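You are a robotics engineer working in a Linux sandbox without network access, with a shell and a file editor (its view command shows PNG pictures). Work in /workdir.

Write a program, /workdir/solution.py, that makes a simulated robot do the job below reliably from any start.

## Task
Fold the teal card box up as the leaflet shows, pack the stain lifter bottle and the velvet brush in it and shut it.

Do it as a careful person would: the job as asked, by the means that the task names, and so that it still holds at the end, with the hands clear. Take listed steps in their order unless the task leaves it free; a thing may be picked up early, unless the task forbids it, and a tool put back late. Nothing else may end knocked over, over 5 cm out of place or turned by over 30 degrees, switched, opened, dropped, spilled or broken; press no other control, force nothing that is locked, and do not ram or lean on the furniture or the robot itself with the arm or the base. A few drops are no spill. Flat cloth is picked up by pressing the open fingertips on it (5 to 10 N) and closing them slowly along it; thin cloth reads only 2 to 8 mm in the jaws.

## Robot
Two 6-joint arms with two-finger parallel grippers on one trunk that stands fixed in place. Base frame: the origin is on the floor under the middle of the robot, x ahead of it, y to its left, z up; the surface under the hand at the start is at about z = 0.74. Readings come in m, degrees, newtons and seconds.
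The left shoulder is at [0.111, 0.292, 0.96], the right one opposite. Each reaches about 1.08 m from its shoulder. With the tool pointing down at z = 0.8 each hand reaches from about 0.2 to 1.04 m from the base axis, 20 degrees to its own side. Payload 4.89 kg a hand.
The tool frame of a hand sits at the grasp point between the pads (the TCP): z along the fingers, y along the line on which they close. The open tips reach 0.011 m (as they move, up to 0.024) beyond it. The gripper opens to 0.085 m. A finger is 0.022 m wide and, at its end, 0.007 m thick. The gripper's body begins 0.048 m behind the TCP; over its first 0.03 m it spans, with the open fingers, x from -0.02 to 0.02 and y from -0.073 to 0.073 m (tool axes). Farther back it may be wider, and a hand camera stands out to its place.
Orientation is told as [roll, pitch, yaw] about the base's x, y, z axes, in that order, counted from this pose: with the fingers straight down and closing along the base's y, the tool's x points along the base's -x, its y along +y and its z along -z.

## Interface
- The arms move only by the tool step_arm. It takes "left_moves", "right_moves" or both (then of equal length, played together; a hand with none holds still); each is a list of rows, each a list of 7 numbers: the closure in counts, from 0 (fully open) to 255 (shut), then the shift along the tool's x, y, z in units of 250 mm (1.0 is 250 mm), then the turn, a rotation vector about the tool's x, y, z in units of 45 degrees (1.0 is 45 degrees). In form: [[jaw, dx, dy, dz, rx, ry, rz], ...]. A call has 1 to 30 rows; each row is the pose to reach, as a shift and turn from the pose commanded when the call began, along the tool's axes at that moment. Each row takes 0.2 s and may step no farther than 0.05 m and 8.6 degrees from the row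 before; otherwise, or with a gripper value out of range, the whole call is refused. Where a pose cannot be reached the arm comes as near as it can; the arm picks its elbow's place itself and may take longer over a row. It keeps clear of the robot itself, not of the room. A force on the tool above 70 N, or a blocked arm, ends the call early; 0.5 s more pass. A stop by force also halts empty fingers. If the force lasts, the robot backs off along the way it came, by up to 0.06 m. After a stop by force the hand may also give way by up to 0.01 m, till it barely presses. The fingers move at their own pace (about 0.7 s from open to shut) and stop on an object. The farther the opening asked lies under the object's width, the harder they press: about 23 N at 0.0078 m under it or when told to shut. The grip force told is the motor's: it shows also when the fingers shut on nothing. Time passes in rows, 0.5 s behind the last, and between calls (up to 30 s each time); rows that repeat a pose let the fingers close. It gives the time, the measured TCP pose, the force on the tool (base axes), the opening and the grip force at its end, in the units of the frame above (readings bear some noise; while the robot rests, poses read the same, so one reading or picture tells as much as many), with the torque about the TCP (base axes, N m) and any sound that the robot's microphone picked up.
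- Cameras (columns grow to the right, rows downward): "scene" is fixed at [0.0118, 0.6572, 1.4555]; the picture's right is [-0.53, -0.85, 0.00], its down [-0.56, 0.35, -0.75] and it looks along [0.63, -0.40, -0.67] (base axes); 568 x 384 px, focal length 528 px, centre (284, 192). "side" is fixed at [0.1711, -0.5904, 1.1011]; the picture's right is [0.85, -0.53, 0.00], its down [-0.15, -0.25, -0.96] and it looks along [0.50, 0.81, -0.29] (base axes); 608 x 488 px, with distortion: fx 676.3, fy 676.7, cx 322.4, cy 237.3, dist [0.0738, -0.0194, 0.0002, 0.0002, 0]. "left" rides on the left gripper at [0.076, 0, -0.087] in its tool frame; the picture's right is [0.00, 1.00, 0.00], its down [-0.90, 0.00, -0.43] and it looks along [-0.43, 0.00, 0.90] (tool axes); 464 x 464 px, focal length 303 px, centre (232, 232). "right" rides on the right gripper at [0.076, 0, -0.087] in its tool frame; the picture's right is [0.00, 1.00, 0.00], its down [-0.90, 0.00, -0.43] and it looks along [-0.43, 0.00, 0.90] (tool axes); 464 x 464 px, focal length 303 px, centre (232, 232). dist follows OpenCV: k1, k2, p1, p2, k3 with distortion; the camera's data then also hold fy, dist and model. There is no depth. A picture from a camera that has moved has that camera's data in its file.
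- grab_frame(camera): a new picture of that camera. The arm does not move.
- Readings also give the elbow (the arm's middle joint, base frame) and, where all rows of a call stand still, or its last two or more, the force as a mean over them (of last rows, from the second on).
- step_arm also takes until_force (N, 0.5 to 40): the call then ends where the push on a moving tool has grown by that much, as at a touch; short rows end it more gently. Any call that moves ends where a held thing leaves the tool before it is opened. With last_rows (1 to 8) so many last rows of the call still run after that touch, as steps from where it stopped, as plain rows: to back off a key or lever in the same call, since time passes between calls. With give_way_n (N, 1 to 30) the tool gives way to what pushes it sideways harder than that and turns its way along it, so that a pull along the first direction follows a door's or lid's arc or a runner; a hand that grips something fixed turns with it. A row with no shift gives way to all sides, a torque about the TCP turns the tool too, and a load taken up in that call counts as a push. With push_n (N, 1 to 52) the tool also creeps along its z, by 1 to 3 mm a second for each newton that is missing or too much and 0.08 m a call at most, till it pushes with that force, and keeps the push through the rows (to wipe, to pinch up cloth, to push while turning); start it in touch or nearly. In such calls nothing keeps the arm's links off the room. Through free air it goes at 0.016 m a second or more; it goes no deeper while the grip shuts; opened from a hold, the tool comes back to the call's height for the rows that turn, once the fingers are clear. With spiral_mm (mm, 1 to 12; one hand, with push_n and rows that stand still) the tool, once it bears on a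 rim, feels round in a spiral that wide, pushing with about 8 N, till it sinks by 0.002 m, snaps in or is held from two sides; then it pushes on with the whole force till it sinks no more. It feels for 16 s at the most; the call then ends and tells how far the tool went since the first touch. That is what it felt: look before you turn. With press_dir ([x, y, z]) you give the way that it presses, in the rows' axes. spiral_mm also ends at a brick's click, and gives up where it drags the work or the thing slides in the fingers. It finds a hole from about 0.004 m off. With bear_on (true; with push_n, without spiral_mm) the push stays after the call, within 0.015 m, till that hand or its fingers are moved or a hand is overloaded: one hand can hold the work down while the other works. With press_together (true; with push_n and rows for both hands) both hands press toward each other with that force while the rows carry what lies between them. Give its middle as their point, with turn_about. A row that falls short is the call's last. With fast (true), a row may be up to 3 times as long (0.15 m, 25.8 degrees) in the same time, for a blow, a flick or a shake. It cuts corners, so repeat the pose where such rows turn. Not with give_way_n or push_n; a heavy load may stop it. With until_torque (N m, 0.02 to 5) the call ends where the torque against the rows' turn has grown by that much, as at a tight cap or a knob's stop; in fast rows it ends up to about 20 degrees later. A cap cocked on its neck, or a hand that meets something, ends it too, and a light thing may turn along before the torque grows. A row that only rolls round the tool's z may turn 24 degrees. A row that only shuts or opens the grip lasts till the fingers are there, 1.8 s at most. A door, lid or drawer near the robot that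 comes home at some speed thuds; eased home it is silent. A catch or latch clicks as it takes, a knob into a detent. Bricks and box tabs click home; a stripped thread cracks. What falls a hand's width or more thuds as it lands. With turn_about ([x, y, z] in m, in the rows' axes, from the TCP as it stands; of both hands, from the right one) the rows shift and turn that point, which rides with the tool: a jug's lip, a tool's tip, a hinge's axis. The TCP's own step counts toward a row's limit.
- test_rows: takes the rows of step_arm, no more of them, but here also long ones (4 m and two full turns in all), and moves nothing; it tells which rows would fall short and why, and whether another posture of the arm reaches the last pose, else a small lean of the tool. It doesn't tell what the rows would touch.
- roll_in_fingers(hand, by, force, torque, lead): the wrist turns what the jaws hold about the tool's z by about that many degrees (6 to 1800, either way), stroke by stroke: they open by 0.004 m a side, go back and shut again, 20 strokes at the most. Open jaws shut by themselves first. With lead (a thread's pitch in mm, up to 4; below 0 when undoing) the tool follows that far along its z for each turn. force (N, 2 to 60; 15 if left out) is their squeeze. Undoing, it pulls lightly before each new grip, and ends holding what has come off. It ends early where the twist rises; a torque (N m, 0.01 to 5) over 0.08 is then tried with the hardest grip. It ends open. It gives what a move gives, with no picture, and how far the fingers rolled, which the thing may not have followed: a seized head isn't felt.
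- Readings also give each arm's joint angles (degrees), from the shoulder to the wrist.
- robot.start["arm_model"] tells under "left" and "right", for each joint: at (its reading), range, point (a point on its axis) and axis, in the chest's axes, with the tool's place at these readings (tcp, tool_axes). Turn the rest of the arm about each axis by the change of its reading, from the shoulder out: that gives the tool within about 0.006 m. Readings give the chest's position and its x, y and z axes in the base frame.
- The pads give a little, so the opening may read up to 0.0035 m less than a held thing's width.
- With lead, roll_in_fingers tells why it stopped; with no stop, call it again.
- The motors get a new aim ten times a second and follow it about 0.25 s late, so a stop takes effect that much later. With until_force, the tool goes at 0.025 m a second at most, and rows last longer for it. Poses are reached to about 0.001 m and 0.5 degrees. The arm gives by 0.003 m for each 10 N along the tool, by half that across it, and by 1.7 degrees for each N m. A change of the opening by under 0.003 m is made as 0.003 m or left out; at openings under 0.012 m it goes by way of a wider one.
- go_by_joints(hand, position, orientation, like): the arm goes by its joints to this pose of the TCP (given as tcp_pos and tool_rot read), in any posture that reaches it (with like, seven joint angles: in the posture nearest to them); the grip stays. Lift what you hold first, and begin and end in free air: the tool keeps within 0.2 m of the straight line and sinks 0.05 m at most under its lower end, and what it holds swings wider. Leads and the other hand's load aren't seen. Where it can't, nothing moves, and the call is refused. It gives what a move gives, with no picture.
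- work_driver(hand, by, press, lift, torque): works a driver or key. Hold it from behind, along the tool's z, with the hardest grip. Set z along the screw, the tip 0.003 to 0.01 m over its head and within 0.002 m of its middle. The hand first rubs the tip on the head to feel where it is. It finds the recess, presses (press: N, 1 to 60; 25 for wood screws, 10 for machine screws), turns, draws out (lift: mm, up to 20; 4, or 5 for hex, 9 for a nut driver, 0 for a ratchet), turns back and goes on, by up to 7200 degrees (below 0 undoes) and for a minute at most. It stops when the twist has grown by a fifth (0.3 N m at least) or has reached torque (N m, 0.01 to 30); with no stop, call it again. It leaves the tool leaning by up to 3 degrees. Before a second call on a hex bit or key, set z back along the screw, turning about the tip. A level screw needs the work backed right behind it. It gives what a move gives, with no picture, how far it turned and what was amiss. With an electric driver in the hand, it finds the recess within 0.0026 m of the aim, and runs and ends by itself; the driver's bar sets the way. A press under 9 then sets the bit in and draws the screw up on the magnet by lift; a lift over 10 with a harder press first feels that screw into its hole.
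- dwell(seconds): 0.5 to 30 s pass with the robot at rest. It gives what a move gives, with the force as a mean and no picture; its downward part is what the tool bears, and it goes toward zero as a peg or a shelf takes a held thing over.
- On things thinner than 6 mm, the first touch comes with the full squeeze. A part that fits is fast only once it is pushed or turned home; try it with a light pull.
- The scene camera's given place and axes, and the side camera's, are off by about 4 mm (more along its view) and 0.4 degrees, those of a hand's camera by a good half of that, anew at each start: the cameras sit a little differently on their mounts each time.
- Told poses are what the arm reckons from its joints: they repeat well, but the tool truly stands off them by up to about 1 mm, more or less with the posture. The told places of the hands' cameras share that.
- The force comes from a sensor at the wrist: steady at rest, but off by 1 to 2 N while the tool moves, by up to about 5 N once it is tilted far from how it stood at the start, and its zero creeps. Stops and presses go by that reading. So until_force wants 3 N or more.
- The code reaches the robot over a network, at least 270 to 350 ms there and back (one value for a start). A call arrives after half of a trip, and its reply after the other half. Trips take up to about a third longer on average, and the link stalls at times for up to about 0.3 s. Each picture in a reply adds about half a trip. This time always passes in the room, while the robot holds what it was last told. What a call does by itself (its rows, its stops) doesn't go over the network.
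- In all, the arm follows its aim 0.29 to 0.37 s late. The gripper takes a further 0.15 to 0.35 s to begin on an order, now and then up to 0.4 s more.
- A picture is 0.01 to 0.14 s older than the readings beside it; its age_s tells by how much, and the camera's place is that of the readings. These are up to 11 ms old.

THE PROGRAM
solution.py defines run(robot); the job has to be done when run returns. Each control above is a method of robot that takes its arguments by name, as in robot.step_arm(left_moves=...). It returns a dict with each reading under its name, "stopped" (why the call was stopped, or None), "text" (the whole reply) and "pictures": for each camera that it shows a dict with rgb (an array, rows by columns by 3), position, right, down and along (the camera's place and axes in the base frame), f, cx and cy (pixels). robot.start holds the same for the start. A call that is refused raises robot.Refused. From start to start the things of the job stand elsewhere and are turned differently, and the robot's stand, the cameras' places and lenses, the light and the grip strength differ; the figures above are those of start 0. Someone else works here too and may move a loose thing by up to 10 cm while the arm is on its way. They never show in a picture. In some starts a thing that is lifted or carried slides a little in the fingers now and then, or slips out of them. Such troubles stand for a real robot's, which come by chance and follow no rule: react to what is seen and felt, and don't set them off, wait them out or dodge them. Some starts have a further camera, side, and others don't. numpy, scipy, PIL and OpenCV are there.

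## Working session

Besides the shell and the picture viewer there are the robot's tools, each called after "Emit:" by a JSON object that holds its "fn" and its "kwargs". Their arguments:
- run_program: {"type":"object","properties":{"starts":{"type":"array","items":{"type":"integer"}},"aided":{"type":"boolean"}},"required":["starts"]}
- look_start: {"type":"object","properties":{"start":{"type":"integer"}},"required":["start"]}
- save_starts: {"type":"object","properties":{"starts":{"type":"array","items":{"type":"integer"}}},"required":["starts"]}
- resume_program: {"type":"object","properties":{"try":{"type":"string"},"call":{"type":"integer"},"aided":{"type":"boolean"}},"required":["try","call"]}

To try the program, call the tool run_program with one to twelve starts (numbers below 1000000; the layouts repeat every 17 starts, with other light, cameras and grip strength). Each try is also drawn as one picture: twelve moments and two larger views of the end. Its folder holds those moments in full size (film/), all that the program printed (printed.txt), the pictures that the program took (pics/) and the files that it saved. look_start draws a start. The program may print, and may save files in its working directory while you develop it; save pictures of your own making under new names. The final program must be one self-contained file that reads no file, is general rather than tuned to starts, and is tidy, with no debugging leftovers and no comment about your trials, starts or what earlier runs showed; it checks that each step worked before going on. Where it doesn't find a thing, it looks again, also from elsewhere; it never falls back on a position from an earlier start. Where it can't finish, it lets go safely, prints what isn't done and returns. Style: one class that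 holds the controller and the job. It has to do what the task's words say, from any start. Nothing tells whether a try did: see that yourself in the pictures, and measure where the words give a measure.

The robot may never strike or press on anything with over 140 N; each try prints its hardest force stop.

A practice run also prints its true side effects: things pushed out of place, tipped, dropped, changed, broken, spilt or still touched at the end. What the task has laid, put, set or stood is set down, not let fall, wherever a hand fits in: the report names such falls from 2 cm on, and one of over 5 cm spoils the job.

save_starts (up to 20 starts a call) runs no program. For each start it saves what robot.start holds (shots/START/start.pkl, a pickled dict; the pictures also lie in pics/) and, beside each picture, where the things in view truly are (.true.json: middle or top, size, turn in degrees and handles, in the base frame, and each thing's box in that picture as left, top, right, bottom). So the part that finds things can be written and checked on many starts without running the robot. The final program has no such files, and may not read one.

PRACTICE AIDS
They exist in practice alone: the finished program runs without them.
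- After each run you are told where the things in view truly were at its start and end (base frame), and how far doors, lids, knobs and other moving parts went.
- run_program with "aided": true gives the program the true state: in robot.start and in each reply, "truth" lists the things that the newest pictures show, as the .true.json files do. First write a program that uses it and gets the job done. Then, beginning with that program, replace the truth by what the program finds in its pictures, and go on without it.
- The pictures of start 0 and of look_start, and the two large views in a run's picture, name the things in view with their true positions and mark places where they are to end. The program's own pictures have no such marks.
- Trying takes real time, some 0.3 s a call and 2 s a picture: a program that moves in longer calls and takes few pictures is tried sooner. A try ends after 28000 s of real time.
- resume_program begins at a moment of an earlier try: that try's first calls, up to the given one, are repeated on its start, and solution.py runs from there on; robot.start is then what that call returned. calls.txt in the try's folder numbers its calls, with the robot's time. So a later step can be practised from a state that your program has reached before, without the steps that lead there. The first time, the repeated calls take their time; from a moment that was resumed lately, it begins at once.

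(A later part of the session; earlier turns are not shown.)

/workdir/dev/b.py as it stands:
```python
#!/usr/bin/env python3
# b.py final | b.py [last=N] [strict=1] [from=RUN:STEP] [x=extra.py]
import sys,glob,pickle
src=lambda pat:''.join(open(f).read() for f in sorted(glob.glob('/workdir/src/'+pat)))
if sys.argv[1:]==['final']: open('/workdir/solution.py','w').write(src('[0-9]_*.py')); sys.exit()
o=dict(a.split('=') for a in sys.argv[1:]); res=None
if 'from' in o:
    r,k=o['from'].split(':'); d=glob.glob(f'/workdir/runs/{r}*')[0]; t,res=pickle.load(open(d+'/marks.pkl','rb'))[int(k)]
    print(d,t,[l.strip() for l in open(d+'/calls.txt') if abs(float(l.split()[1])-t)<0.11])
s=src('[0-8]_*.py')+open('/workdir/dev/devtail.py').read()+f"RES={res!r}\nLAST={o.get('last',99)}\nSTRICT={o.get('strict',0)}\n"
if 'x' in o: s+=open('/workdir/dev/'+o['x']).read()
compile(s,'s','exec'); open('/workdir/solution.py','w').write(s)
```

```bash
cd /workdir && cat src/6_fold.py
```

```text
    # ------------------------------------------------------------------ folding

    def park(self, hand, y=None):
        """Take a hand high over the box's middle line, by default to where its camera is over its own end."""
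        (origin, basis), placed = self.frame(), self.placed(self.state)
        ys = [(placed[name][0] @ (*corner, 0) + placed[name][1] - origin) @ basis[:, 1]
              for name, panel in PANELS.items() for corner in panel[3]]
        usual, yaw = (min(ys) + 85, 90) if hand == self.fore else (max(max(ys) - 45, min(ys) + 310), -90)
        place = vec(0, usual if y is None else y, 205)
        excess = max(self.stretch(hand, origin + basis @ place, -Z) - SPAN, 0)
        self.hover(hand, place - 1.5 * excess * X, tool(yaw))

    def look(self, hand, *doubtful, y=None, **options):
        """Look with one hand while the other holds the box."""
        origin = self.frame()[0]
        self.park(hand, y)
        self.locate(*doubtful, hands=[hand], **options)
        if np.linalg.norm(self.frame()[0] - origin) > 25:
            raise RuntimeError("the box has moved")

    def look_at(self, hand, name, y):
        """Look at a panel at y; the fore hand has to go along the box for those at the back."""
        self.look(hand, name, y=y - 70 if hand == self.fore and y > 100 else None)

    def look_with_both(self, *doubtful, **options):
        for hand in HANDS:
            self.withdraw(hand, 85)
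        for hand in sorted(HANDS, key=lambda hand: abs(self.where(hand)[1] - 100)):
            self.park(hand)
        return self.locate(*doubtful, **options)

    def hold(self, hand, y, press):
        """Pin the card to the table at y on its middle line; press is how far the arm is sprung."""
        axes, point = (tool(0, 35), tip(0, 7)) if hand == self.aft else (tool(0, -25), tip(0, -7))
        if np.linalg.norm(self.where(hand, point) - (0, y, 2)) < 15:
            return
        if self.troubled:
            for name in ITEMS:
                self.look_for(name)
            self.look_with_both()
            self.clear(self.cells(self.footprint(ZONE)))
            self.troubled = False
        self.look_with_both()
        if np.linalg.norm(self.frame()[0] - self.workplace) > 45 and self.state["back wall"] < 20:
            self.make_room()
        radius = y - 79.1
        slope = self.state["back wall"] * (1 - self.state["rocked"] if radius > 0 else 0)
        self.hover(hand, (0, 79.1 + radius * cos(slope), 14 + radius * sin(slope)), axes, point)
        self.go(hand, [(0, y, -press)], axes, point, pace=6)
        self.state["rocked"] = int(radius > 0)

    def fold(self, hand, name, hinge, length, axes, top, wait, least):
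        """Fold a panel up from the table and over to top, so that it springs back to least or more.

        A flat panel is first broken out of the plane by pressing on its edge and rising.
        """
        way = PANELS[name][2]
        corner = tip(-11 * np.sign(axes[:, 0] @ way))
        drop = 0.27 * length
        arm, radius = length - 10.5, length - drop + 2

        def at(out, up):
            return hinge + out * way + up * Z

        def arc(angle):
            if angle < 90:
                return at((length - 1) * cos(angle) + 1.5 * sin(angle), max(2, 1.5 + length * sin(angle) - drop))
            return at(radius * cos(angle) + 1.5 * sin(angle), 1.5 + radius * sin(angle) - 1.5 * cos(angle))

        broken = False
        for attempt in range(9):
            self.look_at(hand, name, hinge[1])
            if self.state[name] > least:
                return
            self.hover(hand, at(length + 7, 8), axes, corner)
            if broken or self.state[name] > 50 or attempt % 4 == 3:
                self.go(hand, [at(length + 4, 2)] + [arc(a) for a in np.linspace(20, top, 14)], axes, corner, wait=wait)
                self.go(hand, [arc(a) for a in np.linspace(top, 50, 6)[1:]] + [at(length * cos(50) + 5, 65)], axes, corner)
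                broken, self.state[name] = False, 0.6 * top - 7
                self.state.update({ear: -12.0 for ear, panel in PANELS.items() if panel[0] == name})
            else:
                self.go(hand, [at(length + 7, -0.5), at(arm, -0.5)]
                        + [at(arm * cos(a), arm * sin(a) - 0.5) for a in np.linspace(0, 50, 8)[1:]], axes, corner, pace=5.5)
                broken = np.linalg.norm(self.force(hand)) > 5
                self.go(hand, [at(length + 7, arm * sin(50))], axes, corner, pace=15)
                self.state[name] = 15.0 if broken else 2.0
        raise RuntimeError(f"the {name} doesn't stay up")

    def fold_sides(self):
        self.hold(self.aft, 50, 20)
        for which, sign in SIDES.items():
            self.fold(self.fore, which + " side", vec(sign * 91.4, -10, 0), 48, tool(), 156, 3.5, 72)

    def fold_ears(self, hand, end, way):
        """Sweep both ears at one end round their creases, well past square."""
        for which, sign in SIDES.items():
            name = f"{which} {end} ear"

            def swept(angle, z=14):
                return sign * (94 - 42 * sin(angle) + 13 * cos(angle)), way * (75.7 + 42 * cos(angle) + 13 * sin(angle)), z

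            for _ in range(3):
                self.look_at(hand, name, way * 150)
                if self.state[name] > 60:
                    break
                self.hover(hand, (sign * 136, way * 118, 14), tool())
                self.go(hand, [swept(angle) for angle in np.linspace(0, 157, 14)], tool(), wait=3)
                self.go(hand, [swept(angle) for angle in np.linspace(157, 60, 6)[1:]] + [swept(60, 85)], tool())
                self.state[name] = 90.0
            else:
                raise RuntimeError(f"the {name} doesn't stay in")

    def fold_front_ears(self):
        self.hold(self.aft, 50, 20)
        self.fold_ears(self.fore, "front", -1)
        for sign in SIDES.values():
            corner = tip(sign * 11)
            self.hover(self.fore, (sign * 110, -50, 32), tool(), corner)
            self.go(self.fore, [(sign * 91, -50, 32), (sign * 110, -50, 32)], tool(), corner, pace=10)

    def raise_front_wall(self):
        """Curl the flat end off the table, then swing it up against the ears."""
        hand, axes, corner = self.fore, tool(90), tip(-11)
        self.hold(self.aft, 50, 20)

        def at(out, up):
            return 0, -79.1 - out, up

        def arc(angle):
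            return at(90 * cos(angle), max(2, 90 * sin(angle) - 10.5))

        for _ in range(5):
            self.look(hand, "front wall", "inner wall")
            if self.state["front wall"] > 30:
                return
            self.hover(hand, at(108, 8), axes, corner)
            if self.state["front wall"] + self.state["wall top"] + self.state["inner wall"] < 10:
                self.go(hand, [at(108, -0.5), at(93, -0.5), at(91, 12), at(87, 24), at(81, 33), at(75, 38)],
                        axes, corner, pace=5.5, wait=1.5)
                self.go(hand, [at(87, 28), at(108, 22)], axes, corner, pace=10)
                self.state.update({"wall top": 4.0, "inner wall": 20.0})
            else:
                self.go(hand, [at(106, 2)] + [arc(a) for a in np.linspace(8, 100, 16)], axes, corner, wait=2.5)
                self.go(hand, [arc(a) for a in np.linspace(100, 50, 5)[1:]] + [at(80, 85)], axes, corner)
                self.state["front wall"] = 45.0
        raise RuntimeError("the front wall doesn't stay up")

    def roll_inner_wall(self):
        """One hand holds the front wall up, the other rolls the inner wall down; then the tabs are pressed home."""
        fore, aft, pusher, roller = self.fore, self.aft, tool(90, -25), tool(-90, 35)

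        def move(hand, *points, **options):
            self.go(hand, [(0, y, z) for y, z in points], pusher if hand == fore else roller, tip(-11), **options)

        for _ in range(4):
            self.hold(aft, 50, 20)
            self.look(fore, options=ROLL)
            if self.state["wall top"] < 30:
                raising = (-149, 52), (-128, 52), (-117, 56), (-105, 61), (-89, 66), (-74, 67), (-70, 62)
            else:
                raising = (-149, 36), (-112, 34), (-95, 40), (-82, 44), (-79, 52), (-73, 56)
            move(fore, (-160, 130), (-160, 85), raising[0], free=True)
            move(fore, *raising[1:-1], pace=8)
            move(fore, raising[-1], (-68, 56), (-68, 49), pace=2)
            self.go(aft, [(0, 50, 30)], tool(0, 35), tip(0, 7), pace=10)
            move(aft, (30, 105), (-48, 105), free=True)
            move(aft, (-46, 80), (-43, 65), (-41, 52), (-42, 40), (-48, 28), (-55, 19), (-58, 15), (-58, 4), pace=3, wait=1)
            move(fore, (-72, 62), (-92, 58), (-88, 28), (-80, 28), pace=8)
            move(aft, (-58, 17.5), (-90, 17.5), pace=3, wait=1)
            move(aft, (-78, 17.5), (-78, 4), pace=3)
            move(fore, (-80, 48), (-80, 58), (-76, 58), (-70, 53), pace=3)
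            self.go(fore, [(0, -75, 43), (0, -73, 35)], tool(90), pace=1.5, wait=1)
            move(aft, (-76, 18), (-50, 20), (0, 90), pace=10)
            self.go(fore, [(0, -74, 90)], tool(90), pace=10)
            self.state.update(ROLL[2], **{which + " side": 89.0 for which in SIDES})
            self.look_with_both(options=ROLL)
            if self.state["inner wall"] > 60 and self.heard.count("click") >= 2:
                return
        raise RuntimeError("the tabs haven't clicked home")

    def helper_and_worker(self):
        """For the ears and wings at the back: the arm that reaches their far side more easily does the folding."""
        origin, basis = self.frame()
        return sorted(HANDS, key=lambda hand: -self.stretch(hand, origin + basis @ (140, 160, 0), -Z))

    def fold_back_ears(self):
        helper, worker = self.helper_and_worker()
        self.hold(helper, 0 if helper == self.fore else 252, 14)
        self.fold_ears(worker, "back", 1)

    def raise_back_wall(self):
        """Pin the back wall and rock the tray up against it, so that no other crease can give instead."""
        hand, axes, corner = self.fore, tool(90), tip(-11)

        def arc(angles):
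            return [(0, 79.1 - (154 - a / 6) * cos(a), (154 - a / 6) * sin(a) - 0.5) for a in angles]

        for _ in range(4):
            self.hold(self.aft, 100, 20)
            self.look(hand, "back wall")
            if self.state["back wall"] > 30:
                return
            self.hover(hand, (0, -92, 8), axes, corner)
            self.go(hand, [(0, -88, -0.5)] + arc((0, 5, 10)), axes, corner, pace=4)
            self.go(hand, arc(np.linspace(15, 92, 16)), axes, corner, pace=20, wait=3.5)
            self.go(hand, arc(np.linspace(85, 35, 6)) + [(0, -80, 100), (0, -90, 160)], axes, corner, pace=20)
            self.state["back wall"] = 41.0
        raise RuntimeError("the back wall doesn't stay up")

    def fold_lid(self):
        helper, worker = self.helper_and_worker()
        self.hold(helper, 165 if helper == self.fore else 252, 14)
        for which, sign in SIDES.items():
            hinge = vec(sign * 87, 215 if helper == self.fore else 202, 0)
            self.fold(worker, which + " wing", hinge, 39, tool(), 165, 3.5, 82)
        self.hold(self.fore, 165, 14)
        self.fold(self.aft, "flap", vec(0, 275.1, 0), 38.4, tool(-90), 126, 1.5, 58)

    def set_upright(self):
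        """Take the lid by a wing and swing it up, so that the tray comes down gently on its floor."""
        hand, crease, grasp = self.aft, vec(0, 79.1, 1.5), vec(-86, 225, 16)
        for _ in range(3):
            self.look_with_both("back wall")
            if not self.state["rocked"]:
                return
            angles = np.linspace(0, self.state["back wall"], 10)
            places = [crease + turn(X, a) @ (grasp + min(a / 5, 2) * Y - crease) for a in angles]
            leans = [tool(90, 45 - a) for a in angles]
            self.hover(hand, grasp, leans[0], opening=30)
            self.grip(hand, 0)
            self.go(hand, places, leans, pace=10)
            self.grip(hand, 30)
            self.go(hand, [places[-1] + 85 * Z], leans[-1], pace=20)
            self.state["rocked"] = 0
        raise RuntimeError("the tray doesn't come down")

    @staticmethod
    def on_lid(wall, lid, along, flap=None, out=0):
        """A point on the lid's outer face or, with a flap angle, that far out on the flap's."""
        def way(angle):
            return vec(0, cos(angle), sin(angle))
        slope = wall + lid + (flap or 0)
        return vec(0, 79.1, 1.5) + 47.9 * way(wall) + along * way(wall + lid) + out * way(slope) + 1.5 * way(slope - 90)

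    # ------------------------------------------------------------------ packing and shutting

    def pack(self, name):
        """Lay an item lengthwise in its own half of the box and see that it is there.

        One that has slipped may lean on the box or have rocked it, so it is laid flat on the table first.
        """
        slot, nearest = (32, -2) if name == "bottle" else (-35, -95)
        for _ in range(5):
            views = self.look_with_both()
            (origin, basis), target = self.frame(), self.footprint([(slot, 2)])[0]
            if name not in self.items and not self.find(name, views, target):
                self.look_for(name)
            middle, heading = self.items[name]
            corners = (self.outline(middle, heading, 105, 36) - origin[:2]) @ basis[:2, :2]
            if name in self.slipped or self.state["rocked"]:
                self.slipped.discard(name)
                self.clear(self.cells(self.footprint(both_sides((135, -110), (135, 300)))))
                self.set_upright()
            elif (corners > (nearest, -79)).all() and (corners < (95, 83)).all():
                del self.items[name]
                return
            else:
                behind = (np.linspace(middle, target, 15) - origin[:2]) @ basis[:2, 1]
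                heights = np.interp(behind, (30, 160, 330, 410), (75, 200, 200, 75))
                self.carry(name, self.carrier(middle, target), target, self.state["yaw"] + 90, CARD, heights)
        raise RuntimeError(f"the {name} doesn't come to lie in the box")

    def shut(self):
        """Push the lid over, tuck its flap in behind the front wall with the other hand and press it home."""
        fore, aft, pusher, tucker = self.fore, self.aft, tool(90, 55), tool(90, -20)

        def push(wall, lid, along=85):
            normal = vec(0, sin(wall + lid), -cos(wall + lid))
            return self.on_lid(wall, lid, along) + normal * (11 * abs(pusher[:, 0] @ normal))

        def tuck(lid, flap, out=26):
            return self.on_lid(90.5, lid, 148.1, flap, out)

        self.look_with_both("back wall", options=LID if self.state["lid"] > 25 else ({},))
        if self.state["back wall"] + self.state["lid"] < 140:
            self.hover(fore, (0, -80, 60), tucker)
            self.go(fore, [(0, -80, 39)], tucker, pace=5)
            self.look(aft)
        self.go(aft, [(0, 330, 170)], pusher, free=True)
        self.go(aft, [(0, 300, 110), (0, 260, 50)], pusher, free=True)
        if self.state["lid"] < 25:
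            path = [push(a, 0, 85 + 0.8 * max(0, 70 - a)) for a in np.linspace(33, 91, 9)]
            path += [push(91, a) for a in np.linspace(0, 55, 9)[1:]]
        else:  # The lid is creased already, so the back wall goes first, or the wings would jam on the ears.
            path = [push(a, 0, -12) for a in np.linspace(35, 92, 7)]
            path += [push(92, a, along) for a, along in ((0, 0), (25, 3), (48, 8), (52, 30), (55, 60), (55, 85))]
        self.go(aft, path, pusher)
        self.state.update(LID[0])
        self.withdraw(fore, 56)
        self.go(fore, [(0, -125, max(self.where(fore)[2], 75)), (0, -125, 75)], tucker, free=True)
        self.go(aft, [push(90.5, 61), push(90.5, 67)], pusher)
        self.go(fore, [(0, -115, 120)] + [tuck(67, a) for a in (15, 35, 50, 65, 80, 95, 105, 114)], tucker, tip(-11))
        closing = ((71, 26), (74, 26), (76, 26), (78, 23), (79.5, 19))
        self.play({aft: self.poses(aft, [push(90.5, a) for a, _ in closing], pusher),
                   fore: self.poses(fore, [tuck(a, 112, out) for a, out in closing], tucker, tip(-11))})
        self.go(fore, [(0, -95, 70), (0, -130, 100)], tucker)
        self.go(aft, [push(90.5, a) for a in (84, 90, 95.5)], pusher, pace=2.5, wait=2.5, until_force=30)
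        caught = self.where(aft)[2] > 60.5
        self.go(aft, [push(90.5, a) for a in (70, 50)], pusher, pace=8)
        self.look_with_both("lid", "flap", options=LID)
        if caught or self.state["back wall"] + self.state["lid"] < 170:
            raise RuntimeError("the lid hasn't stayed shut")
```

```bash
cd /workdir && cat dev/devtail.py; cat dev/sum.py; python3 dev/b.py; wc -l solution.py; awk 'length>130' src/*.py | wc -l; awk '{print length}' src/*.py | sort -n | tail -3; ls runs | tail -5
```

```text
import pickle,base64,zlib,time,traceback
np.set_printoptions(precision=1,suppress=True,linewidth=220)
_log=open('log.txt','w')
def log(*a): print(*a,file=_log); _log.flush()
TRUE={'front wall':'front wall','wall top':'wall top','inner wall':'inner wall','back wall':'back wall','lid':'lid','flap':'lid flap'}
PIV={'back wall':(0,79.1),'front wall':(0,-79.1),'left side':(-91.4,0),'right side':(91.4,0)}
def short(n): return {'lid':'ld','flap':'fl'}.get(n) or ''.join(w[0] for w in n.split()).replace('fw','fW' if 'wing' in n else 'fw')
class Dev(BoxPacker):
    def __init__(s,robot):
        super().__init__(robot); s.n=0; s.first=0; s.prev={}
        if RES:
            d=pickle.loads(zlib.decompress(base64.b64decode(RES))); s.__dict__.update(d); s.state.setdefault('rocked',0)
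        s.marks={}; s.saved=[]; s.spots=[]; s.far={}
        if s.workplace is None and RES: s.workplace=s.frame()[0]
    def truth(s): return {t['name'].replace('teal card box ',''):t for t in s.reply.get('truth',[])}
    def true_state(s):
        T=s.truth(); out={}
        A=[(p,T[n]['pivot'][:2]) for n,p in PIV.items() if n in T]
        if 'front wall' in T and T['front wall']['pivot'][2]>.76: A=[(p,T[n]['pivot'][:2]) for n,p in (('back wall',(0,79.1)),('lid',(0,127)),('lid flap',(0,275.1))) if n in T]; out['rocked']=1
        elif 'front wall' in T: out['rocked']=0
        if len(A)>=2:
            a=np.array([p for p,_ in A]); b=1000*np.array([q for _,q in A]); u=a-a.mean(0); v=b-b.mean(0)
            yaw=np.degrees(np.arctan2((u[:,0]*v[:,1]-u[:,1]*v[:,0]).sum(),(u*v).sum())); o=b.mean(0)-turn(Z,yaw)[:2,:2]@a.mean(0)
            out.update(x=o[0],y=o[1],yaw=yaw)
        for n in PANELS:
            t=TRUE.get(n)
            if n.split()[0] in SIDES: t=('right ' if SIDES[n.split()[0]]*s.mirror>0 else 'left ')+n.split(' ',1)[1].replace('wing','lid wing')
            if t in T: out[n]=T[t]['now']
        return out
    def offset(s,t):
        if 'x' not in t: return '-'
        return np.r_[s.frame()[1][:2,:2].T@vec(s.state['x']-t['x'],s.state['y']-t['y']),(s.state['yaw']-t['yaw']+180)%360-180]
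    def play(s,tracks,*a,**k):
        for h,P in tracks.items():
            for p,r in P: s.far[h]=max(s.far.get(h,(0,)),(round(float(s.stretch(h,p+r@tip(),r[:,2]))),s.reply['time_s']))
        try: return super().play(tracks,*a,**k)
        finally:
            t=s.true_state(); ch=' '.join(f'{short(n)}={t[n]:.0f}' for n in PANELS if n in t and abs(t[n]-s.prev.get(n,0))>1)
            s.prev.update({n:t[n] for n in PANELS if n in t and abs(t[n]-s.prev.get(n,0))>1})
            for n,q in s.truth().items():
                if n in('velvet brush','stain lifter bottle'):
                    c=1000*np.array(q['centre'])
                    if np.linalg.norm(c-s.prev.get(n,0))>4: ch+=f' {n[-6:]}@{c} y{q["yaw"]} t{q["tilt"]}'; s.prev[n]=c
            log(f"  {s.reply['time_s']:6.1f}",*[f"{'F' if h==s.fore else 'B'} {s.where(h)} f{s.frame()[1].T@s.force(h)}"+(f' g{s.gap(h):.0f}' if s.gap(h)>1 else '') for h in tracks],ch,s.reply.get('heard') or '',(s.reply['stopped'] or '')[:70])
    def fit(s,*a,**k):
        s.q=super().fit(*a,**k); return s.q
    def photo(s,h):
        v=super().photo(h); s.n+=1; return v
    def locate(s,*d,**k):
        before=dict(s.state); t0=time.process_time(); V=[]; ph=s.photo
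        s.photo=lambda h:(V.append(ph(h)),V[-1])[1]
        try: return super().locate(*d,**k)
        finally:
            del s.photo
            t=s.true_state(); s.saved.append(dict(kw=k,t=s.reply['time_s'],before=before,after=dict(s.state),true=t,doubt=d,mirror=s.mirror,views=[{**v,'rgb':v['rgb'].astype('u1'),'clear':v['clear'].astype('u1'),'teal':v['teal'].astype('f2'),'label':v['label'].astype('i1')} for v in V]))
            log(f"L{len(s.saved)-1} err",s.offset(t),s.q.tolist(),' '.join(f"{short(n)}={s.state[n]:.0f}"+(f"({t[n]:.0f})" if n in t else '') for n in PANELS if n in d or (n in t and abs(t[n]-s.state[n])>6) or (not t and abs(before[n]-s.state[n])>6)),'R'*s.state['rocked']+'r'*t.get('rocked',0),f'{time.process_time()-t0:.1f}s')
    def spot(s,name,*a,**k):
        r=super().spot(name,*a,**k); q=[t for n,t in s.truth().items() if n.endswith(name)]
        s.spots.append(dict(name=name,views=[{**v,'rgb':v['rgb'].astype('u1'),'clear':v['clear'].astype('u1'),'teal':0,'label':0} for v in a[0]],allowed=a[1],strict=a[2],state=dict(s.state),tint=dict(s.tint),true=q,r=r,mirror=s.mirror))
        log('spot',name,r[0],round(r[1],1),round(float(r[2]),2),*([r[0]-1000*vec(*q[0]['centre'][:2]),round((r[1]-q[0]['yaw']+90)%180-90,1)] if q else [])); return r
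    def map_table(s,views):
        super().map_table(views); log('calib',s.q.tolist(),'z',round(s.state['z'],1),[s.error(h,k).round(1).tolist() for h in HANDS for k in('arm','mount')],s.offset(s.true_state()),'edge',s.edge)
        pickle.dump(([{**v,'rgb':v['rgb'].astype('u1')} for v in views],dict(s.state),s.mirror,s.truth()),open('survey.pkl','wb'))
    def plan(s):
        g=super().plan(); log('plan',vec(s.state['x'],s.state['y'],s.state['yaw']),vec(g['x'],g['y'],g['yaw'])); return g
    def steps_of_job(s):
        def wrap(i,w,f):
            def g():
                keep={k:v for k,v in s.__dict__.items() if k not in('robot','reply','marks','saved','spots')}; keep['first']=i
                s.marks.setdefault(i,(s.reply['time_s'],base64.b64encode(zlib.compress(pickle.dumps(keep))).decode())); pickle.dump(s.marks,open('marks.pkl','wb'))
                log('==',i,w,s.reply['time_s'],'before:',[s.far.get(h) for h in (s.fore,s.aft)]); s.far={}
                try: f()
                except RuntimeError as e:
                    log('!!',e)
                    if STRICT: raise SystemError(e)
                    raise
            return g
        return [(w,wrap(i,w,f)) for i,(w,f) in enumerate(super().steps_of_job()) if s.first<=i<=LAST]
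def run(robot):
    d=CLASS(robot)
    try: d.run()
    except Exception as e: log("" if isinstance(e,SystemError) else traceback.format_exc()[-700:]); print('EXC',e)
    finally: pickle.dump(d.saved,open('looks.pkl','wb')); pickle.dump(d.spots,open('spots.pkl','wb'))
CLASS=Dev
import sys,glob,re,numpy as np
for pat in sys.argv[1:]:
  for d in sorted(glob.glob(f'/workdir/runs/{pat}*')):
    step=-1; F={}; Q={}; N={}; far=[]; bad=[]
    for l in open(d+'/log.txt'):
        if l.startswith('=='):
            step=int(l.split()[1]); m=re.findall(r'\((\d+), ',l); far+=[(int(x),step-1) for x in m]
        elif l.startswith('!!'): bad.append(f'{step}:{l[3:50].strip()}')
        elif l.startswith('L'):
            q=np.array(eval(re.search(r'\[\[.*\]\]',l).group(0))).sum(0); Q[step]=min(Q.get(step,9),q[0]/q[1]); N[step]=N.get(step,0)+1
        elif l.startswith('  '):
            for m in re.findall(r'f\[([^\]]*)\]',l): F[step]=max(F.get(step,0),np.linalg.norm([float(x) for x in m.split()]))
    print(d.split('/')[-1],'F',' '.join(f'{F.get(i,0):.0f}' for i in range(13)),'| looks',' '.join(f'{N.get(i,0)}' for i in range(1,13)),'| q',min([(round(float(v),2),k) for k,v in Q.items()] or [0]),'far',max(far or [0]),*bad)
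1254 solution.py
0
127
127
127
064_start9544
065_start9544
066_start9544
067_start9544
068_start9544
```

Emit:
{"fn": "run_program", "kwargs": {"starts": [10999,11018,11037,11056,11075,11094,11113,11132,11151,11170], "aided": true}}

```text
start 10999: the program ran to its end; ended at 748 s after 312 calls; force stops 0; side effects: none; picture: runs/069_start10999/film.png
truly, at the start (base frame, m): teal card box middle [0.65, 0.086, 0.741], turned 17.0 degrees; stain lifter bottle middle [0.695, 0.559, 0.75], turned 1.0 degrees; teal card box inside top [0.65, 0.088, 0.743], turned 17.0 degrees; velvet brush middle [0.54, -0.133, 0.751], turned -81.0 degrees; teal card box lid flap middle [0.564, 0.368, 0.741], turned to 0.0 degrees (shut 90.0, open 0.0); teal card box left front ear middle [0.571, -0.048, 0.741], turned to -0.0 degrees (shut 90.0, open 0.0); teal card box lid middle [0.591, 0.278, 0.741], turned to 0.0 degrees (shut 90.0, open 0.0); teal card box left lid wing middle [0.49, 0.25, 0.741], turned to 0.0 degrees (shut 90.0, open 0.0); teal card box right lid wing middle [0.691, 0.312, 0.741], turned to 0.0 degrees (shut 90.0, open 0.0); teal card box left side middle [0.54, 0.052, 0.741], turned to 0.0 degrees (shut 90.0, open 0.0); teal card box wall top middle [0.689, -0.039, 0.741], turned to -0.0 degrees (shut 90.0, open 0.0); teal card box inner wall middle [0.696, -0.065, 0.741], turned to 0.0 degrees (shut 90.0, open 0.0); teal card box front wall middle [0.681, -0.013, 0.741], turned to -0.0 degrees (shut 90.0, open 0.0); teal card box back wall middle [0.62, 0.185, 0.741], turned to -0.0 degrees (shut 90.0, open 0.0); teal card box left back ear middle [0.51, 0.15, 0.741], turned to 0.0 degrees (shut 90.0, open 0.0); teal card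 box right back ear middle [0.731, 0.218, 0.741], turned to 0.0 degrees (shut 90.0, open 0.0)
truly, at the end (base frame, m): teal card box middle [0.623, 0.134, 0.741], turned 1.0 degrees; stain lifter bottle middle [0.654, 0.138, 0.753], turned -89.0 degrees; teal card box inside top [0.623, 0.136, 0.743], turned 1.0 degrees; velvet brush middle [0.589, 0.138, 0.754], turned -89.0 degrees; teal card box lid middle [0.623, 0.141, 0.786], turned to 94.9 degrees (shut 90.0, open 0.0); teal card box wall top middle [0.625, 0.058, 0.79], turned to 90.4 degrees (shut 90.0, open 0.0); teal card box back wall middle [0.622, 0.214, 0.766], turned to 87.6 degrees (shut 90.0, open 0.0); teal card box inner wall middle [0.625, 0.062, 0.766], turned to 88.7 degrees (shut 90.0, open 0.0); teal card box lid flap middle [0.624, 0.066, 0.764], turned to 84.8 degrees (shut 90.0, open 0.0); teal card box right lid wing middle [0.709, 0.14, 0.768], turned to 93.4 degrees (shut 90.0, open 0.0); teal card box left lid wing middle [0.536, 0.137, 0.768], turned to 89.2 degrees (shut 90.0, open 0.0); teal card box front wall middle [0.625, 0.055, 0.766], turned to 89.4 degrees (shut 90.0, open 0.0); teal card box right side middle [0.715, 0.136, 0.766], turned to 89.7 degrees (shut 90.0, open 0.0); teal card box left side middle [0.532, 0.132, 0.766], turned to 89.6 degrees (shut 90.0, open 0.0); teal card box right back ear middle [0.687, 0.211, 0.766], turned to 90.0 degrees (shut 90.0, open 0.0); teal card box left back ear middle [0.557, 0.209, 0.766], turned to 89.8 degrees (shut 90.0, open 0.0)
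truly, parts that move: teal card box lid flap turns from 90 (shut) to 0 (open) degrees: 0 at the start, -0.1 to 119.7 on the way, 84.8 at the end; teal card box left front ear turns from 90 (shut) to 0 (open) degrees: -0 at the start, -35.1 to 159.2 on the way, 89.6 at the end; teal card box lid turns from 90 (shut) to 0 (open) degrees: 0 at the start, -1.8 to 94.9 on the way, 94.9 at the end; teal card box left lid wing turns from 90 (shut) to 0 (open) degrees: 0 at the start, 0 to 162.6 on the way, 89.2 at the end; teal card box right lid wing turns from 90 (shut) to 0 (open) degrees: 0 at the start, 0 to 160.9 on the way, 93.4 at the end; teal card box left side turns from 90 (shut) to 0 (open) degrees: 0 at the start, 0 to 148.5 on the way, 89.6 at the end; teal card box wall top turns from 90 (shut) to 0 (open) degrees: -0 at the start, -0.2 to 91.1 on the way, 90.4 at the end; teal card box inner wall turns from 90 (shut) to 0 (open) degrees: 0 at the start, 0 to 106.3 on the way, 88.7 at the end
The box is folded, packed and shut.

start 11018: the program ran to its end; ended at 844 s after 356 calls; force stops 0; side effects: none; picture: runs/069_start11018/film.png
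truly, at the start (base frame, m): teal card box middle [0.725, 0.383, 0.741], turned 151.0 degrees; stain lifter bottle middle [0.653, 0.707, 0.75], turned -44.0 degrees; teal card box inside top [0.724, 0.382, 0.743], turned 151.0 degrees; velvet brush middle [0.716, 0.023, 0.751], turned 168.0 degrees; teal card box lid flap middle [0.581, 0.126, 0.741], turned to 0.0 degrees (shut 90.0, open 0.0); teal card box right lid wing middle [0.533, 0.256, 0.741], turned to 0.0 degrees (shut 90.0, open 0.0); teal card box lid middle [0.627, 0.208, 0.741], turned to 0.0 degrees (shut 90.0, open 0.0); teal card box right back ear middle [0.574, 0.35, 0.741], turned to 0.0 degrees (shut 90.0, open 0.0); teal card box right side middle [0.624, 0.44, 0.741], turned to 0.0 degrees (shut 90.0, open 0.0); teal card box left lid wing middle [0.717, 0.153, 0.741], turned to 0.0 degrees (shut 90.0, open 0.0); teal card box right front ear middle [0.676, 0.531, 0.741], turned to -0.0 degrees (shut 90.0, open 0.0); teal card box back wall middle [0.674, 0.293, 0.741], turned to -0.0 degrees (shut 90.0, open 0.0)
truly, at the end (base frame, m): teal card box middle [0.66, 0.306, 0.741], turned 179.0 degrees; stain lifter bottle middle [0.692, 0.299, 0.753], turned 89.0 degrees; teal card box inside top [0.66, 0.304, 0.743], turned 179.0 degrees; velvet brush middle [0.625, 0.301, 0.754], turned -92.0 degrees; teal card box lid middle [0.66, 0.301, 0.786], turned to 92.6 degrees (shut 90.0, open 0.0); teal card box wall top middle [0.662, 0.382, 0.789], turned to 91.3 degrees (shut 90.0, open 0.0); teal card box inner wall middle [0.662, 0.378, 0.766], turned to 87.8 degrees (shut 90.0, open 0.0); teal card box lid flap middle [0.662, 0.375, 0.763], turned to 87.6 degrees (shut 90.0, open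 0.0); teal card box front wall middle [0.662, 0.385, 0.766], turned to 89.4 degrees (shut 90.0, open 0.0); teal card box back wall middle [0.658, 0.227, 0.766], turned to 90.0 degrees (shut 90.0, open 0.0); teal card box left lid wing middle [0.746, 0.301, 0.768], turned to 93.4 degrees (shut 90.0, open 0.0); teal card box right lid wing middle [0.573, 0.305, 0.768], turned to 89.9 degrees (shut 90.0, open 0.0); teal card box left side middle [0.752, 0.304, 0.766], turned to 89.5 degrees (shut 90.0, open 0.0); teal card box right side middle [0.568, 0.308, 0.766], turned to 89.5 degrees (shut 90.0, open 0.0); teal card box left front ear middle [0.724, 0.38, 0.766], turned to 89.6 degrees (shut 90.0, open 0.0); teal card box right front ear middle [0.599, 0.383, 0.766], turned to 89.6 degrees (shut 90.0, open 0.0)
truly, parts that move: teal card box lid flap turns from 90 (shut) to 0 (open) degrees: 0 at the start, -0.1 to 117.3 on the way, 87.6 at the end; teal card box right lid wing turns from 90 (shut) to 0 (open) degrees: 0 at the start, 0 to 161.7 on the way, 89.9 at the end; teal card box lid turns from 90 (shut) to 0 (open) degrees: 0 at the start, -0.7 to 92.6 on the way, 92.6 at the end; teal card box right back ear turns from 90 (shut) to 0 (open) degrees: 0 at the start, -44.2 to 159.5 on the way, 89.6 at the end; teal card box right side turns from 90 (shut) to 0 (open) degrees: 0 at the start, 0 to 150.7 on the way, 89.5 at the end; teal card box left lid wing turns from 90 (shut) to 0 (open) degrees: 0 at the start, 0 to 160.8 on the way, 93.4 at the end; teal card box right front ear turns from 90 (shut) to 0 (open) degrees: -0 at the start, -44.3 to 159.3 on the way, 89.6 at the end; teal card box back wall turns from 90 (shut) to 0 (open) degrees: -0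 at the start, -0.9 to 91.3 on the way, 90 at the end
The box is folded, packed and shut.

start 11037: the program ran to its end; ended at 764 s after 320 calls; force stops 0; side effects: none; picture: runs/069_start11037/film.png
truly, at the start (base frame, m): teal card box middle [0.632, 0.276, 0.741], turned -175.0 degrees; stain lifter bottle middle [0.557, 0.537, 0.75], turned 8.0 degrees; teal card box inside top [0.632, 0.274, 0.743], turned -175.0 degrees; velvet brush middle [0.729, -0.105, 0.751], turned 94.0 degrees; teal card box right lid wing middle [0.546, 0.063, 0.741], turned to 0.0 degrees (shut 90.0, open 0.0); teal card box lid flap middle [0.66, -0.018, 0.741], turned to 0.0 degrees (shut 90.0, open 0.0); teal card box lid middle [0.651, 0.075, 0.741], turned to 0.0 degrees (shut 90.0, open 0.0); teal card box inner wall middle [0.617, 0.433, 0.741], turned to 0.0 degrees (shut 90.0, open 0.0); teal card box right front ear middle [0.507, 0.369, 0.741], turned to -0.0 degrees (shut 90.0, open 0.0); teal card box wall top middle [0.62, 0.406, 0.741], turned to -0.0 degrees (shut 90.0, open 0.0); teal card box front wall middle [0.622, 0.379, 0.741], turned to -0.0 degrees (shut 90.0, open 0.0); teal card box right back ear middle [0.527, 0.163, 0.741], turned to 0.0 degrees (shut 90.0, open 0.0); teal card box back wall middle [0.642, 0.173, 0.741], turned to -0.0 degrees (shut 90.0, open 0.0); teal card box left lid wing middle [0.756, 0.082, 0.741], turned to 0.0 degrees (shut 90.0, open 0.0); scrap tray middle [0.535, 0.715, 0.755], turned -90.0 degrees; teal card box right side middle [0.517, 0.265, 0.741], turned to 0.0 degrees (shut 90.0, open 0.0)
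truly, at the end (base frame, m): teal card box middle [0.633, 0.271, 0.741], turned 177.0 degrees; stain lifter bottle middle [0.665, 0.266, 0.753], turned 87.0 degrees; teal card box inside top [0.633, 0.269, 0.743], turned 177.0 degrees; velvet brush middle [0.597, 0.269, 0.754], turned -93.0 degrees; teal card box lid middle [0.632, 0.264, 0.786], turned to 94.5 degrees (shut 90.0, open 0.0); teal card box wall top middle [0.637, 0.347, 0.789], turned to 90.9 degrees (shut 90.0, open 0.0); teal card box back wall middle [0.628, 0.191, 0.766], turned to 88.0 degrees (shut 90.0, open 0.0); teal card box inner wall middle [0.637, 0.343, 0.766], turned to 88.2 degrees (shut 90.0, open 0.0); teal card box lid flap middle [0.637, 0.339, 0.763], turned to 85.2 degrees (shut 90.0, open 0.0); teal card box left lid wing middle [0.718, 0.262, 0.768], turned to 93.3 degrees (shut 90.0, open 0.0); teal card box right lid wing middle [0.546, 0.271, 0.768], turned to 89.8 degrees (shut 90.0, open 0.0); teal card box front wall middle [0.637, 0.35, 0.766], turned to 89.4 degrees (shut 90.0, open 0.0); teal card box left side middle [0.724, 0.266, 0.766], turned to 89.6 degrees (shut 90.0, open 0.0); teal card box right side middle [0.541, 0.276, 0.766], turned to 89.6 degrees (shut 90.0, open 0.0); teal card box left back ear middle [0.693, 0.191, 0.766], turned to 89.4 degrees (shut 90.0, open 0.0); teal card box right back ear middle [0.564, 0.199, 0.766], turned to 89.4 degrees (shut 90.0, open 0.0)
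truly, parts that move: teal card box right lid wing turns from 90 (shut) to 0 (open) degrees: 0 at the start, 0 to 161.5 on the way, 89.8 at the end; teal card box lid flap turns from 90 (shut) to 0 (open) degrees: 0 at the start, 0 to 120.9 on the way, 85.2 at the end; teal card box lid turns from 90 (shut) to 0 (open) degrees: 0 at the start, -0.6 to 94.5 on the way, 94.5 at the end; teal card box inner wall turns from 90 (shut) to 0 (open) degrees: 0 at the start, 0 to 104.5 on the way, 88.2 at the end; teal card box right front ear turns from 90 (shut) to 0 (open) degrees: -0 at the start, -44.6 to 159.2 on the way, 89.6 at the end; teal card box wall top turns from 90 (shut) to 0 (open) degrees: -0 at the start, -0.2 to 93.5 on the way, 90.9 at the end; teal card box front wall turns from 90 (shut) to 0 (open) degrees: -0 at the start, -0.1 to 90.6 on the way, 89.4 at the end; teal card box right back ear turns from 90 (shut) to 0 (open) degrees: 0 at the start, -44.5 to 160.7 on the way, 89.4 at the end
The box is folded, packed and shut.

start 11056: the program ran to its end; ended at 808 s after 327 calls; force stops 0; side effects: none; picture: runs/069_start11056/film.png
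truly, at the start (base frame, m): teal card box middle [0.657, 0.354, 0.741], turned -166.0 degrees; stain lifter bottle middle [0.705, 0.69, 0.75], turned -150.0 degrees; teal card box inside top [0.658, 0.352, 0.743], turned -166.0 degrees; velvet brush middle [0.555, 0.006, 0.751], turned 106.0 degrees; teal card box right lid wing middle [0.604, 0.13, 0.741], turned to 0.0 degrees (shut 90.0, open 0.0); teal card box right front ear middle [0.52, 0.428, 0.741], turned to -0.0 degrees (shut 90.0, open 0.0); teal card box inner wall middle [0.62, 0.507, 0.741], turned to 0.0 degrees (shut 90.0, open 0.0); teal card box right back ear middle [0.57, 0.227, 0.741], turned to 0.0 degrees (shut 90.0, open 0.0); teal card box lid flap middle [0.728, 0.068, 0.741], turned to 0.0 degrees (shut 90.0, open 0.0); teal card box wall top middle [0.626, 0.481, 0.741], turned to -0.0 degrees (shut 90.0, open 0.0); teal card box lid middle [0.706, 0.159, 0.741], turned to 0.0 degrees (shut 90.0, open 0.0); teal card box front wall middle [0.633, 0.454, 0.741], turned to -0.0 degrees (shut 90.0, open 0.0); teal card box back wall middle [0.682, 0.254, 0.741], turned to -0.0 degrees (shut 90.0, open 0.0); teal card box right side middle [0.545, 0.326, 0.741], turned to 0.0 degrees (shut 90.0, open 0.0); scrap tray middle [0.585, 0.865, 0.755], turned -90.0 degrees; teal card box left lid wing middle [0.809, 0.181, 0.741], turned to 0.0 degrees (shut 90.0, open 0.0)
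truly, at the end (base frame, m): teal card box middle [0.694, 0.277, 0.741], turned -164.0 degrees; stain lifter bottle middle [0.726, 0.285, 0.753], turned 106.0 degrees; teal card box inside top [0.695, 0.275, 0.743], turned -164.0 degrees; velvet brush middle [0.663, 0.262, 0.754], turned -73.0 degrees; teal card box lid middle [0.696, 0.27, 0.786], turned to 94.9 degrees (shut 90.0, open 0.0); teal card box wall top middle [0.673, 0.35, 0.789], turned to 90.9 degrees (shut 90.0, open 0.0); teal card box inner wall middle [0.674, 0.346, 0.766], turned to 88.3 degrees (shut 90.0, open 0.0); teal card box back wall middle [0.717, 0.2, 0.766], turned to 87.7 degrees (shut 90.0, open 0.0); teal card box lid flap middle [0.675, 0.342, 0.763], turned to 84.8 degrees (shut 90.0, open 0.0); teal card box left lid wing middle [0.778, 0.297, 0.768], turned to 92.1 degrees (shut 90.0, open 0.0); teal card box front wall middle [0.672, 0.353, 0.766], turned to 89.4 degrees (shut 90.0, open 0.0); teal card box right lid wing middle [0.612, 0.248, 0.768], turned to 89.9 degrees (shut 90.0, open 0.0); teal card box left side middle [0.782, 0.303, 0.766], turned to 89.6 degrees (shut 90.0, open 0.0); teal card box right side middle [0.606, 0.251, 0.766], turned to 89.6 degrees (shut 90.0, open 0.0); teal card box left back ear middle [0.777, 0.222, 0.766], turned to 89.4 degrees (shut 90.0, open 0.0); teal card box right back ear middle [0.653, 0.186, 0.766], turned to 89.4 degrees (shut 90.0, open 0.0)
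truly, parts that move: teal card box right lid wing turns from 90 (shut) to 0 (open) degrees: 0 at the start, 0 to 161.7 on the way, 89.9 at the end; teal card box right front ear turns from 90 (shut) to 0 (open) degrees: -0 at the start, -41.8 to 159 on the way, 89.6 at the end; teal card box inner wall turns from 90 (shut) to 0 (open) degrees: 0 at the start, 0 to 104.3 on the way, 88.3 at the end; teal card box right back ear turns from 90 (shut) to 0 (open) degrees: 0 at the start, -41.8 to 161 on the way, 89.4 at the end; teal card box lid flap turns from 90 (shut) to 0 (open) degrees: 0 at the start, -0.1 to 119 on the way, 84.8 at the end; teal card box wall top turns from 90 (shut) to 0 (open) degrees: -0 at the start, -0.2 to 96.6 on the way, 90.9 at the end; teal card box lid turns from 90 (shut) to 0 (open) degrees: 0 at the start, -0.6 to 94.9 on the way, 94.9 at the end; teal card box front wall turns from 90 (shut) to 0 (open) degrees: -0 at the start, -0.1 to 90.7 on the way, 89.4 at the end
The box is folded, packed and shut.

start 11075: the program ran to its end; ended at 781 s after 328 calls; force stops 0; side effects: none; picture: runs/069_start11075/film.png
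truly, at the start (base frame, m): teal card box middle [0.681, 0.307, 0.741], turned 166.0 degrees; stain lifter bottle middle [0.742, 0.64, 0.75], turned -33.0 degrees; teal card box inside top [0.681, 0.306, 0.743], turned 166.0 degrees; velvet brush middle [0.7, -0.052, 0.751], turned 4.0 degrees; teal card box right front ear middle [0.594, 0.437, 0.741], turned to -0.0 degrees (shut 90.0, open 0.0); teal card box lid flap middle [0.612, 0.021, 0.741], turned to 0.0 degrees (shut 90.0, open 0.0); scrap tray middle [0.585, 0.815, 0.755], turned -90.0 degrees; teal card box lid middle [0.634, 0.112, 0.741], turned to 0.0 degrees (shut 90.0, open 0.0); teal card box right lid wing middle [0.531, 0.134, 0.741], turned to 0.0 degrees (shut 90.0, open 0.0); teal card box inner wall middle [0.719, 0.461, 0.741], turned to 0.0 degrees (shut 90.0, open 0.0); teal card box right side middle [0.569, 0.335, 0.741], turned to 0.0 degrees (shut 90.0, open 0.0); teal card box wall top middle [0.712, 0.434, 0.741], turned to -0.0 degrees (shut 90.0, open 0.0); teal card box left lid wing middle [0.736, 0.084, 0.741], turned to 0.0 degrees (shut 90.0, open 0.0); teal card box front wall middle [0.706, 0.408, 0.741], turned to -0.0 degrees (shut 90.0, open 0.0); teal card box back wall middle [0.657, 0.207, 0.741], turned to -0.0 degrees (shut 90.0, open 0.0); teal card box right back ear middle [0.545, 0.235, 0.741], turned to 0.0 degrees (shut 90.0, open 0.0)
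truly, at the end (base frame, m): teal card box middle [0.651, 0.324, 0.741], turned 178.0 degrees; stain lifter bottle middle [0.683, 0.319, 0.753], turned 88.0 degrees; teal card box inside top [0.651, 0.322, 0.743], turned 178.0 degrees; velvet brush middle [0.616, 0.321, 0.754], turned 88.0 degrees; teal card box lid middle [0.651, 0.317, 0.786], turned to 94.7 degrees (shut 90.0, open 0.0); teal card box wall top middle [0.654, 0.4, 0.789], turned to 91.0 degrees (shut 90.0, open 0.0); teal card box inner wall middle [0.653, 0.396, 0.766], turned to 88.2 degrees (shut 90.0, open 0.0); teal card box back wall middle [0.648, 0.244, 0.766], turned to 87.8 degrees (shut 90.0, open 0.0); teal card box lid flap middle [0.653, 0.392, 0.763], turned to 85.0 degrees (shut 90.0, open 0.0); teal card box left lid wing middle [0.737, 0.316, 0.768], turned to 92.5 degrees (shut 90.0, open 0.0); teal card box front wall middle [0.654, 0.403, 0.766], turned to 89.4 degrees (shut 90.0, open 0.0); teal card box right lid wing middle [0.564, 0.322, 0.768], turned to 89.5 degrees (shut 90.0, open 0.0); teal card box left side middle [0.743, 0.321, 0.766], turned to 89.6 degrees (shut 90.0, open 0.0); teal card box right side middle [0.559, 0.327, 0.766], turned to 89.6 degrees (shut 90.0, open 0.0); teal card box left back ear middle [0.713, 0.246, 0.766], turned to 89.4 degrees (shut 90.0, open 0.0); teal card box right back ear middle [0.584, 0.25, 0.766], turned to 89.6 degrees (shut 90.0, open 0.0)
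truly, parts that move: teal card box right front ear turns from 90 (shut) to 0 (open) degrees: -0 at the start, -42.6 to 159.5 on the way, 89.6 at the end; teal card box lid flap turns from 90 (shut) to 0 (open) degrees: 0 at the start, 0 to 120 on the way, 85 at the end; teal card box lid turns from 90 (shut) to 0 (open) degrees: 0 at the start, -0.6 to 94.7 on the way, 94.7 at the end; teal card box right lid wing turns from 90 (shut) to 0 (open) degrees: 0 at the start, 0 to 162.1 on the way, 89.5 at the end; teal card box inner wall turns from 90 (shut) to 0 (open) degrees: 0 at the start, 0 to 101.2 on the way, 88.2 at the end; teal card box right side turns from 90 (shut) to 0 (open) degrees: 0 at the start, 0 to 150.3 on the way, 89.6 at the end; teal card box wall top turns from 90 (shut) to 0 (open) degrees: -0 at the start, -0.1 to 96.7 on the way, 91 at the end; teal card box left lid wing turns from 90 (shut) to 0 (open) degrees: 0 at the start, 0 to 159.6 on the way, 92.5 at the end
The box is folded, packed and shut.

start 11094: the program ran to its end; ended at 888 s after 371 calls; force stops 0; side effects: none; picture: runs/069_start11094/film.png
truly, at the start (base frame, m): teal card box middle [0.723, 0.389, 0.741], turned -177.0 degrees; stain lifter bottle middle [0.728, 0.717, 0.75], turned -115.0 degrees; teal card box inside top [0.723, 0.387, 0.743], turned -177.0 degrees; velvet brush middle [0.569, -0.005, 0.751], turned 149.0 degrees; teal card box right lid wing middle [0.629, 0.179, 0.741], turned to 0.0 degrees (shut 90.0, open 0.0); teal card box lid flap middle [0.74, 0.095, 0.741], turned to 0.0 degrees (shut 90.0, open 0.0); teal card box right front ear middle [0.601, 0.487, 0.741], turned to -0.0 degrees (shut 90.0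, open 0.0); teal card box lid middle [0.734, 0.188, 0.741], turned to -0.0 degrees (shut 90.0, open 0.0); teal card box right side middle [0.607, 0.382, 0.741], turned to 0.0 degrees (shut 90.0, open 0.0); teal card box right back ear middle [0.613, 0.28, 0.741], turned to 0.0 degrees (shut 90.0, open 0.0); teal card box back wall middle [0.729, 0.286, 0.741], turned to 0.0 degrees (shut 90.0, open 0.0); teal card box left lid wing middle [0.84, 0.191, 0.741], turned to 0.0 degrees (shut 90.0, open 0.0); teal card box inner wall middle [0.714, 0.546, 0.741], turned to 0.0 degrees (shut 90.0, open 0.0); teal card box wall top middle [0.715, 0.519, 0.741], turned to -0.0 degrees (shut 90.0, open 0.0); teal card box front wall middle [0.717, 0.492, 0.741], turned to -0.0 degrees (shut 90.0, open 0.0); scrap tray middle [0.585, 0.815, 0.755], turned -90.0 degrees
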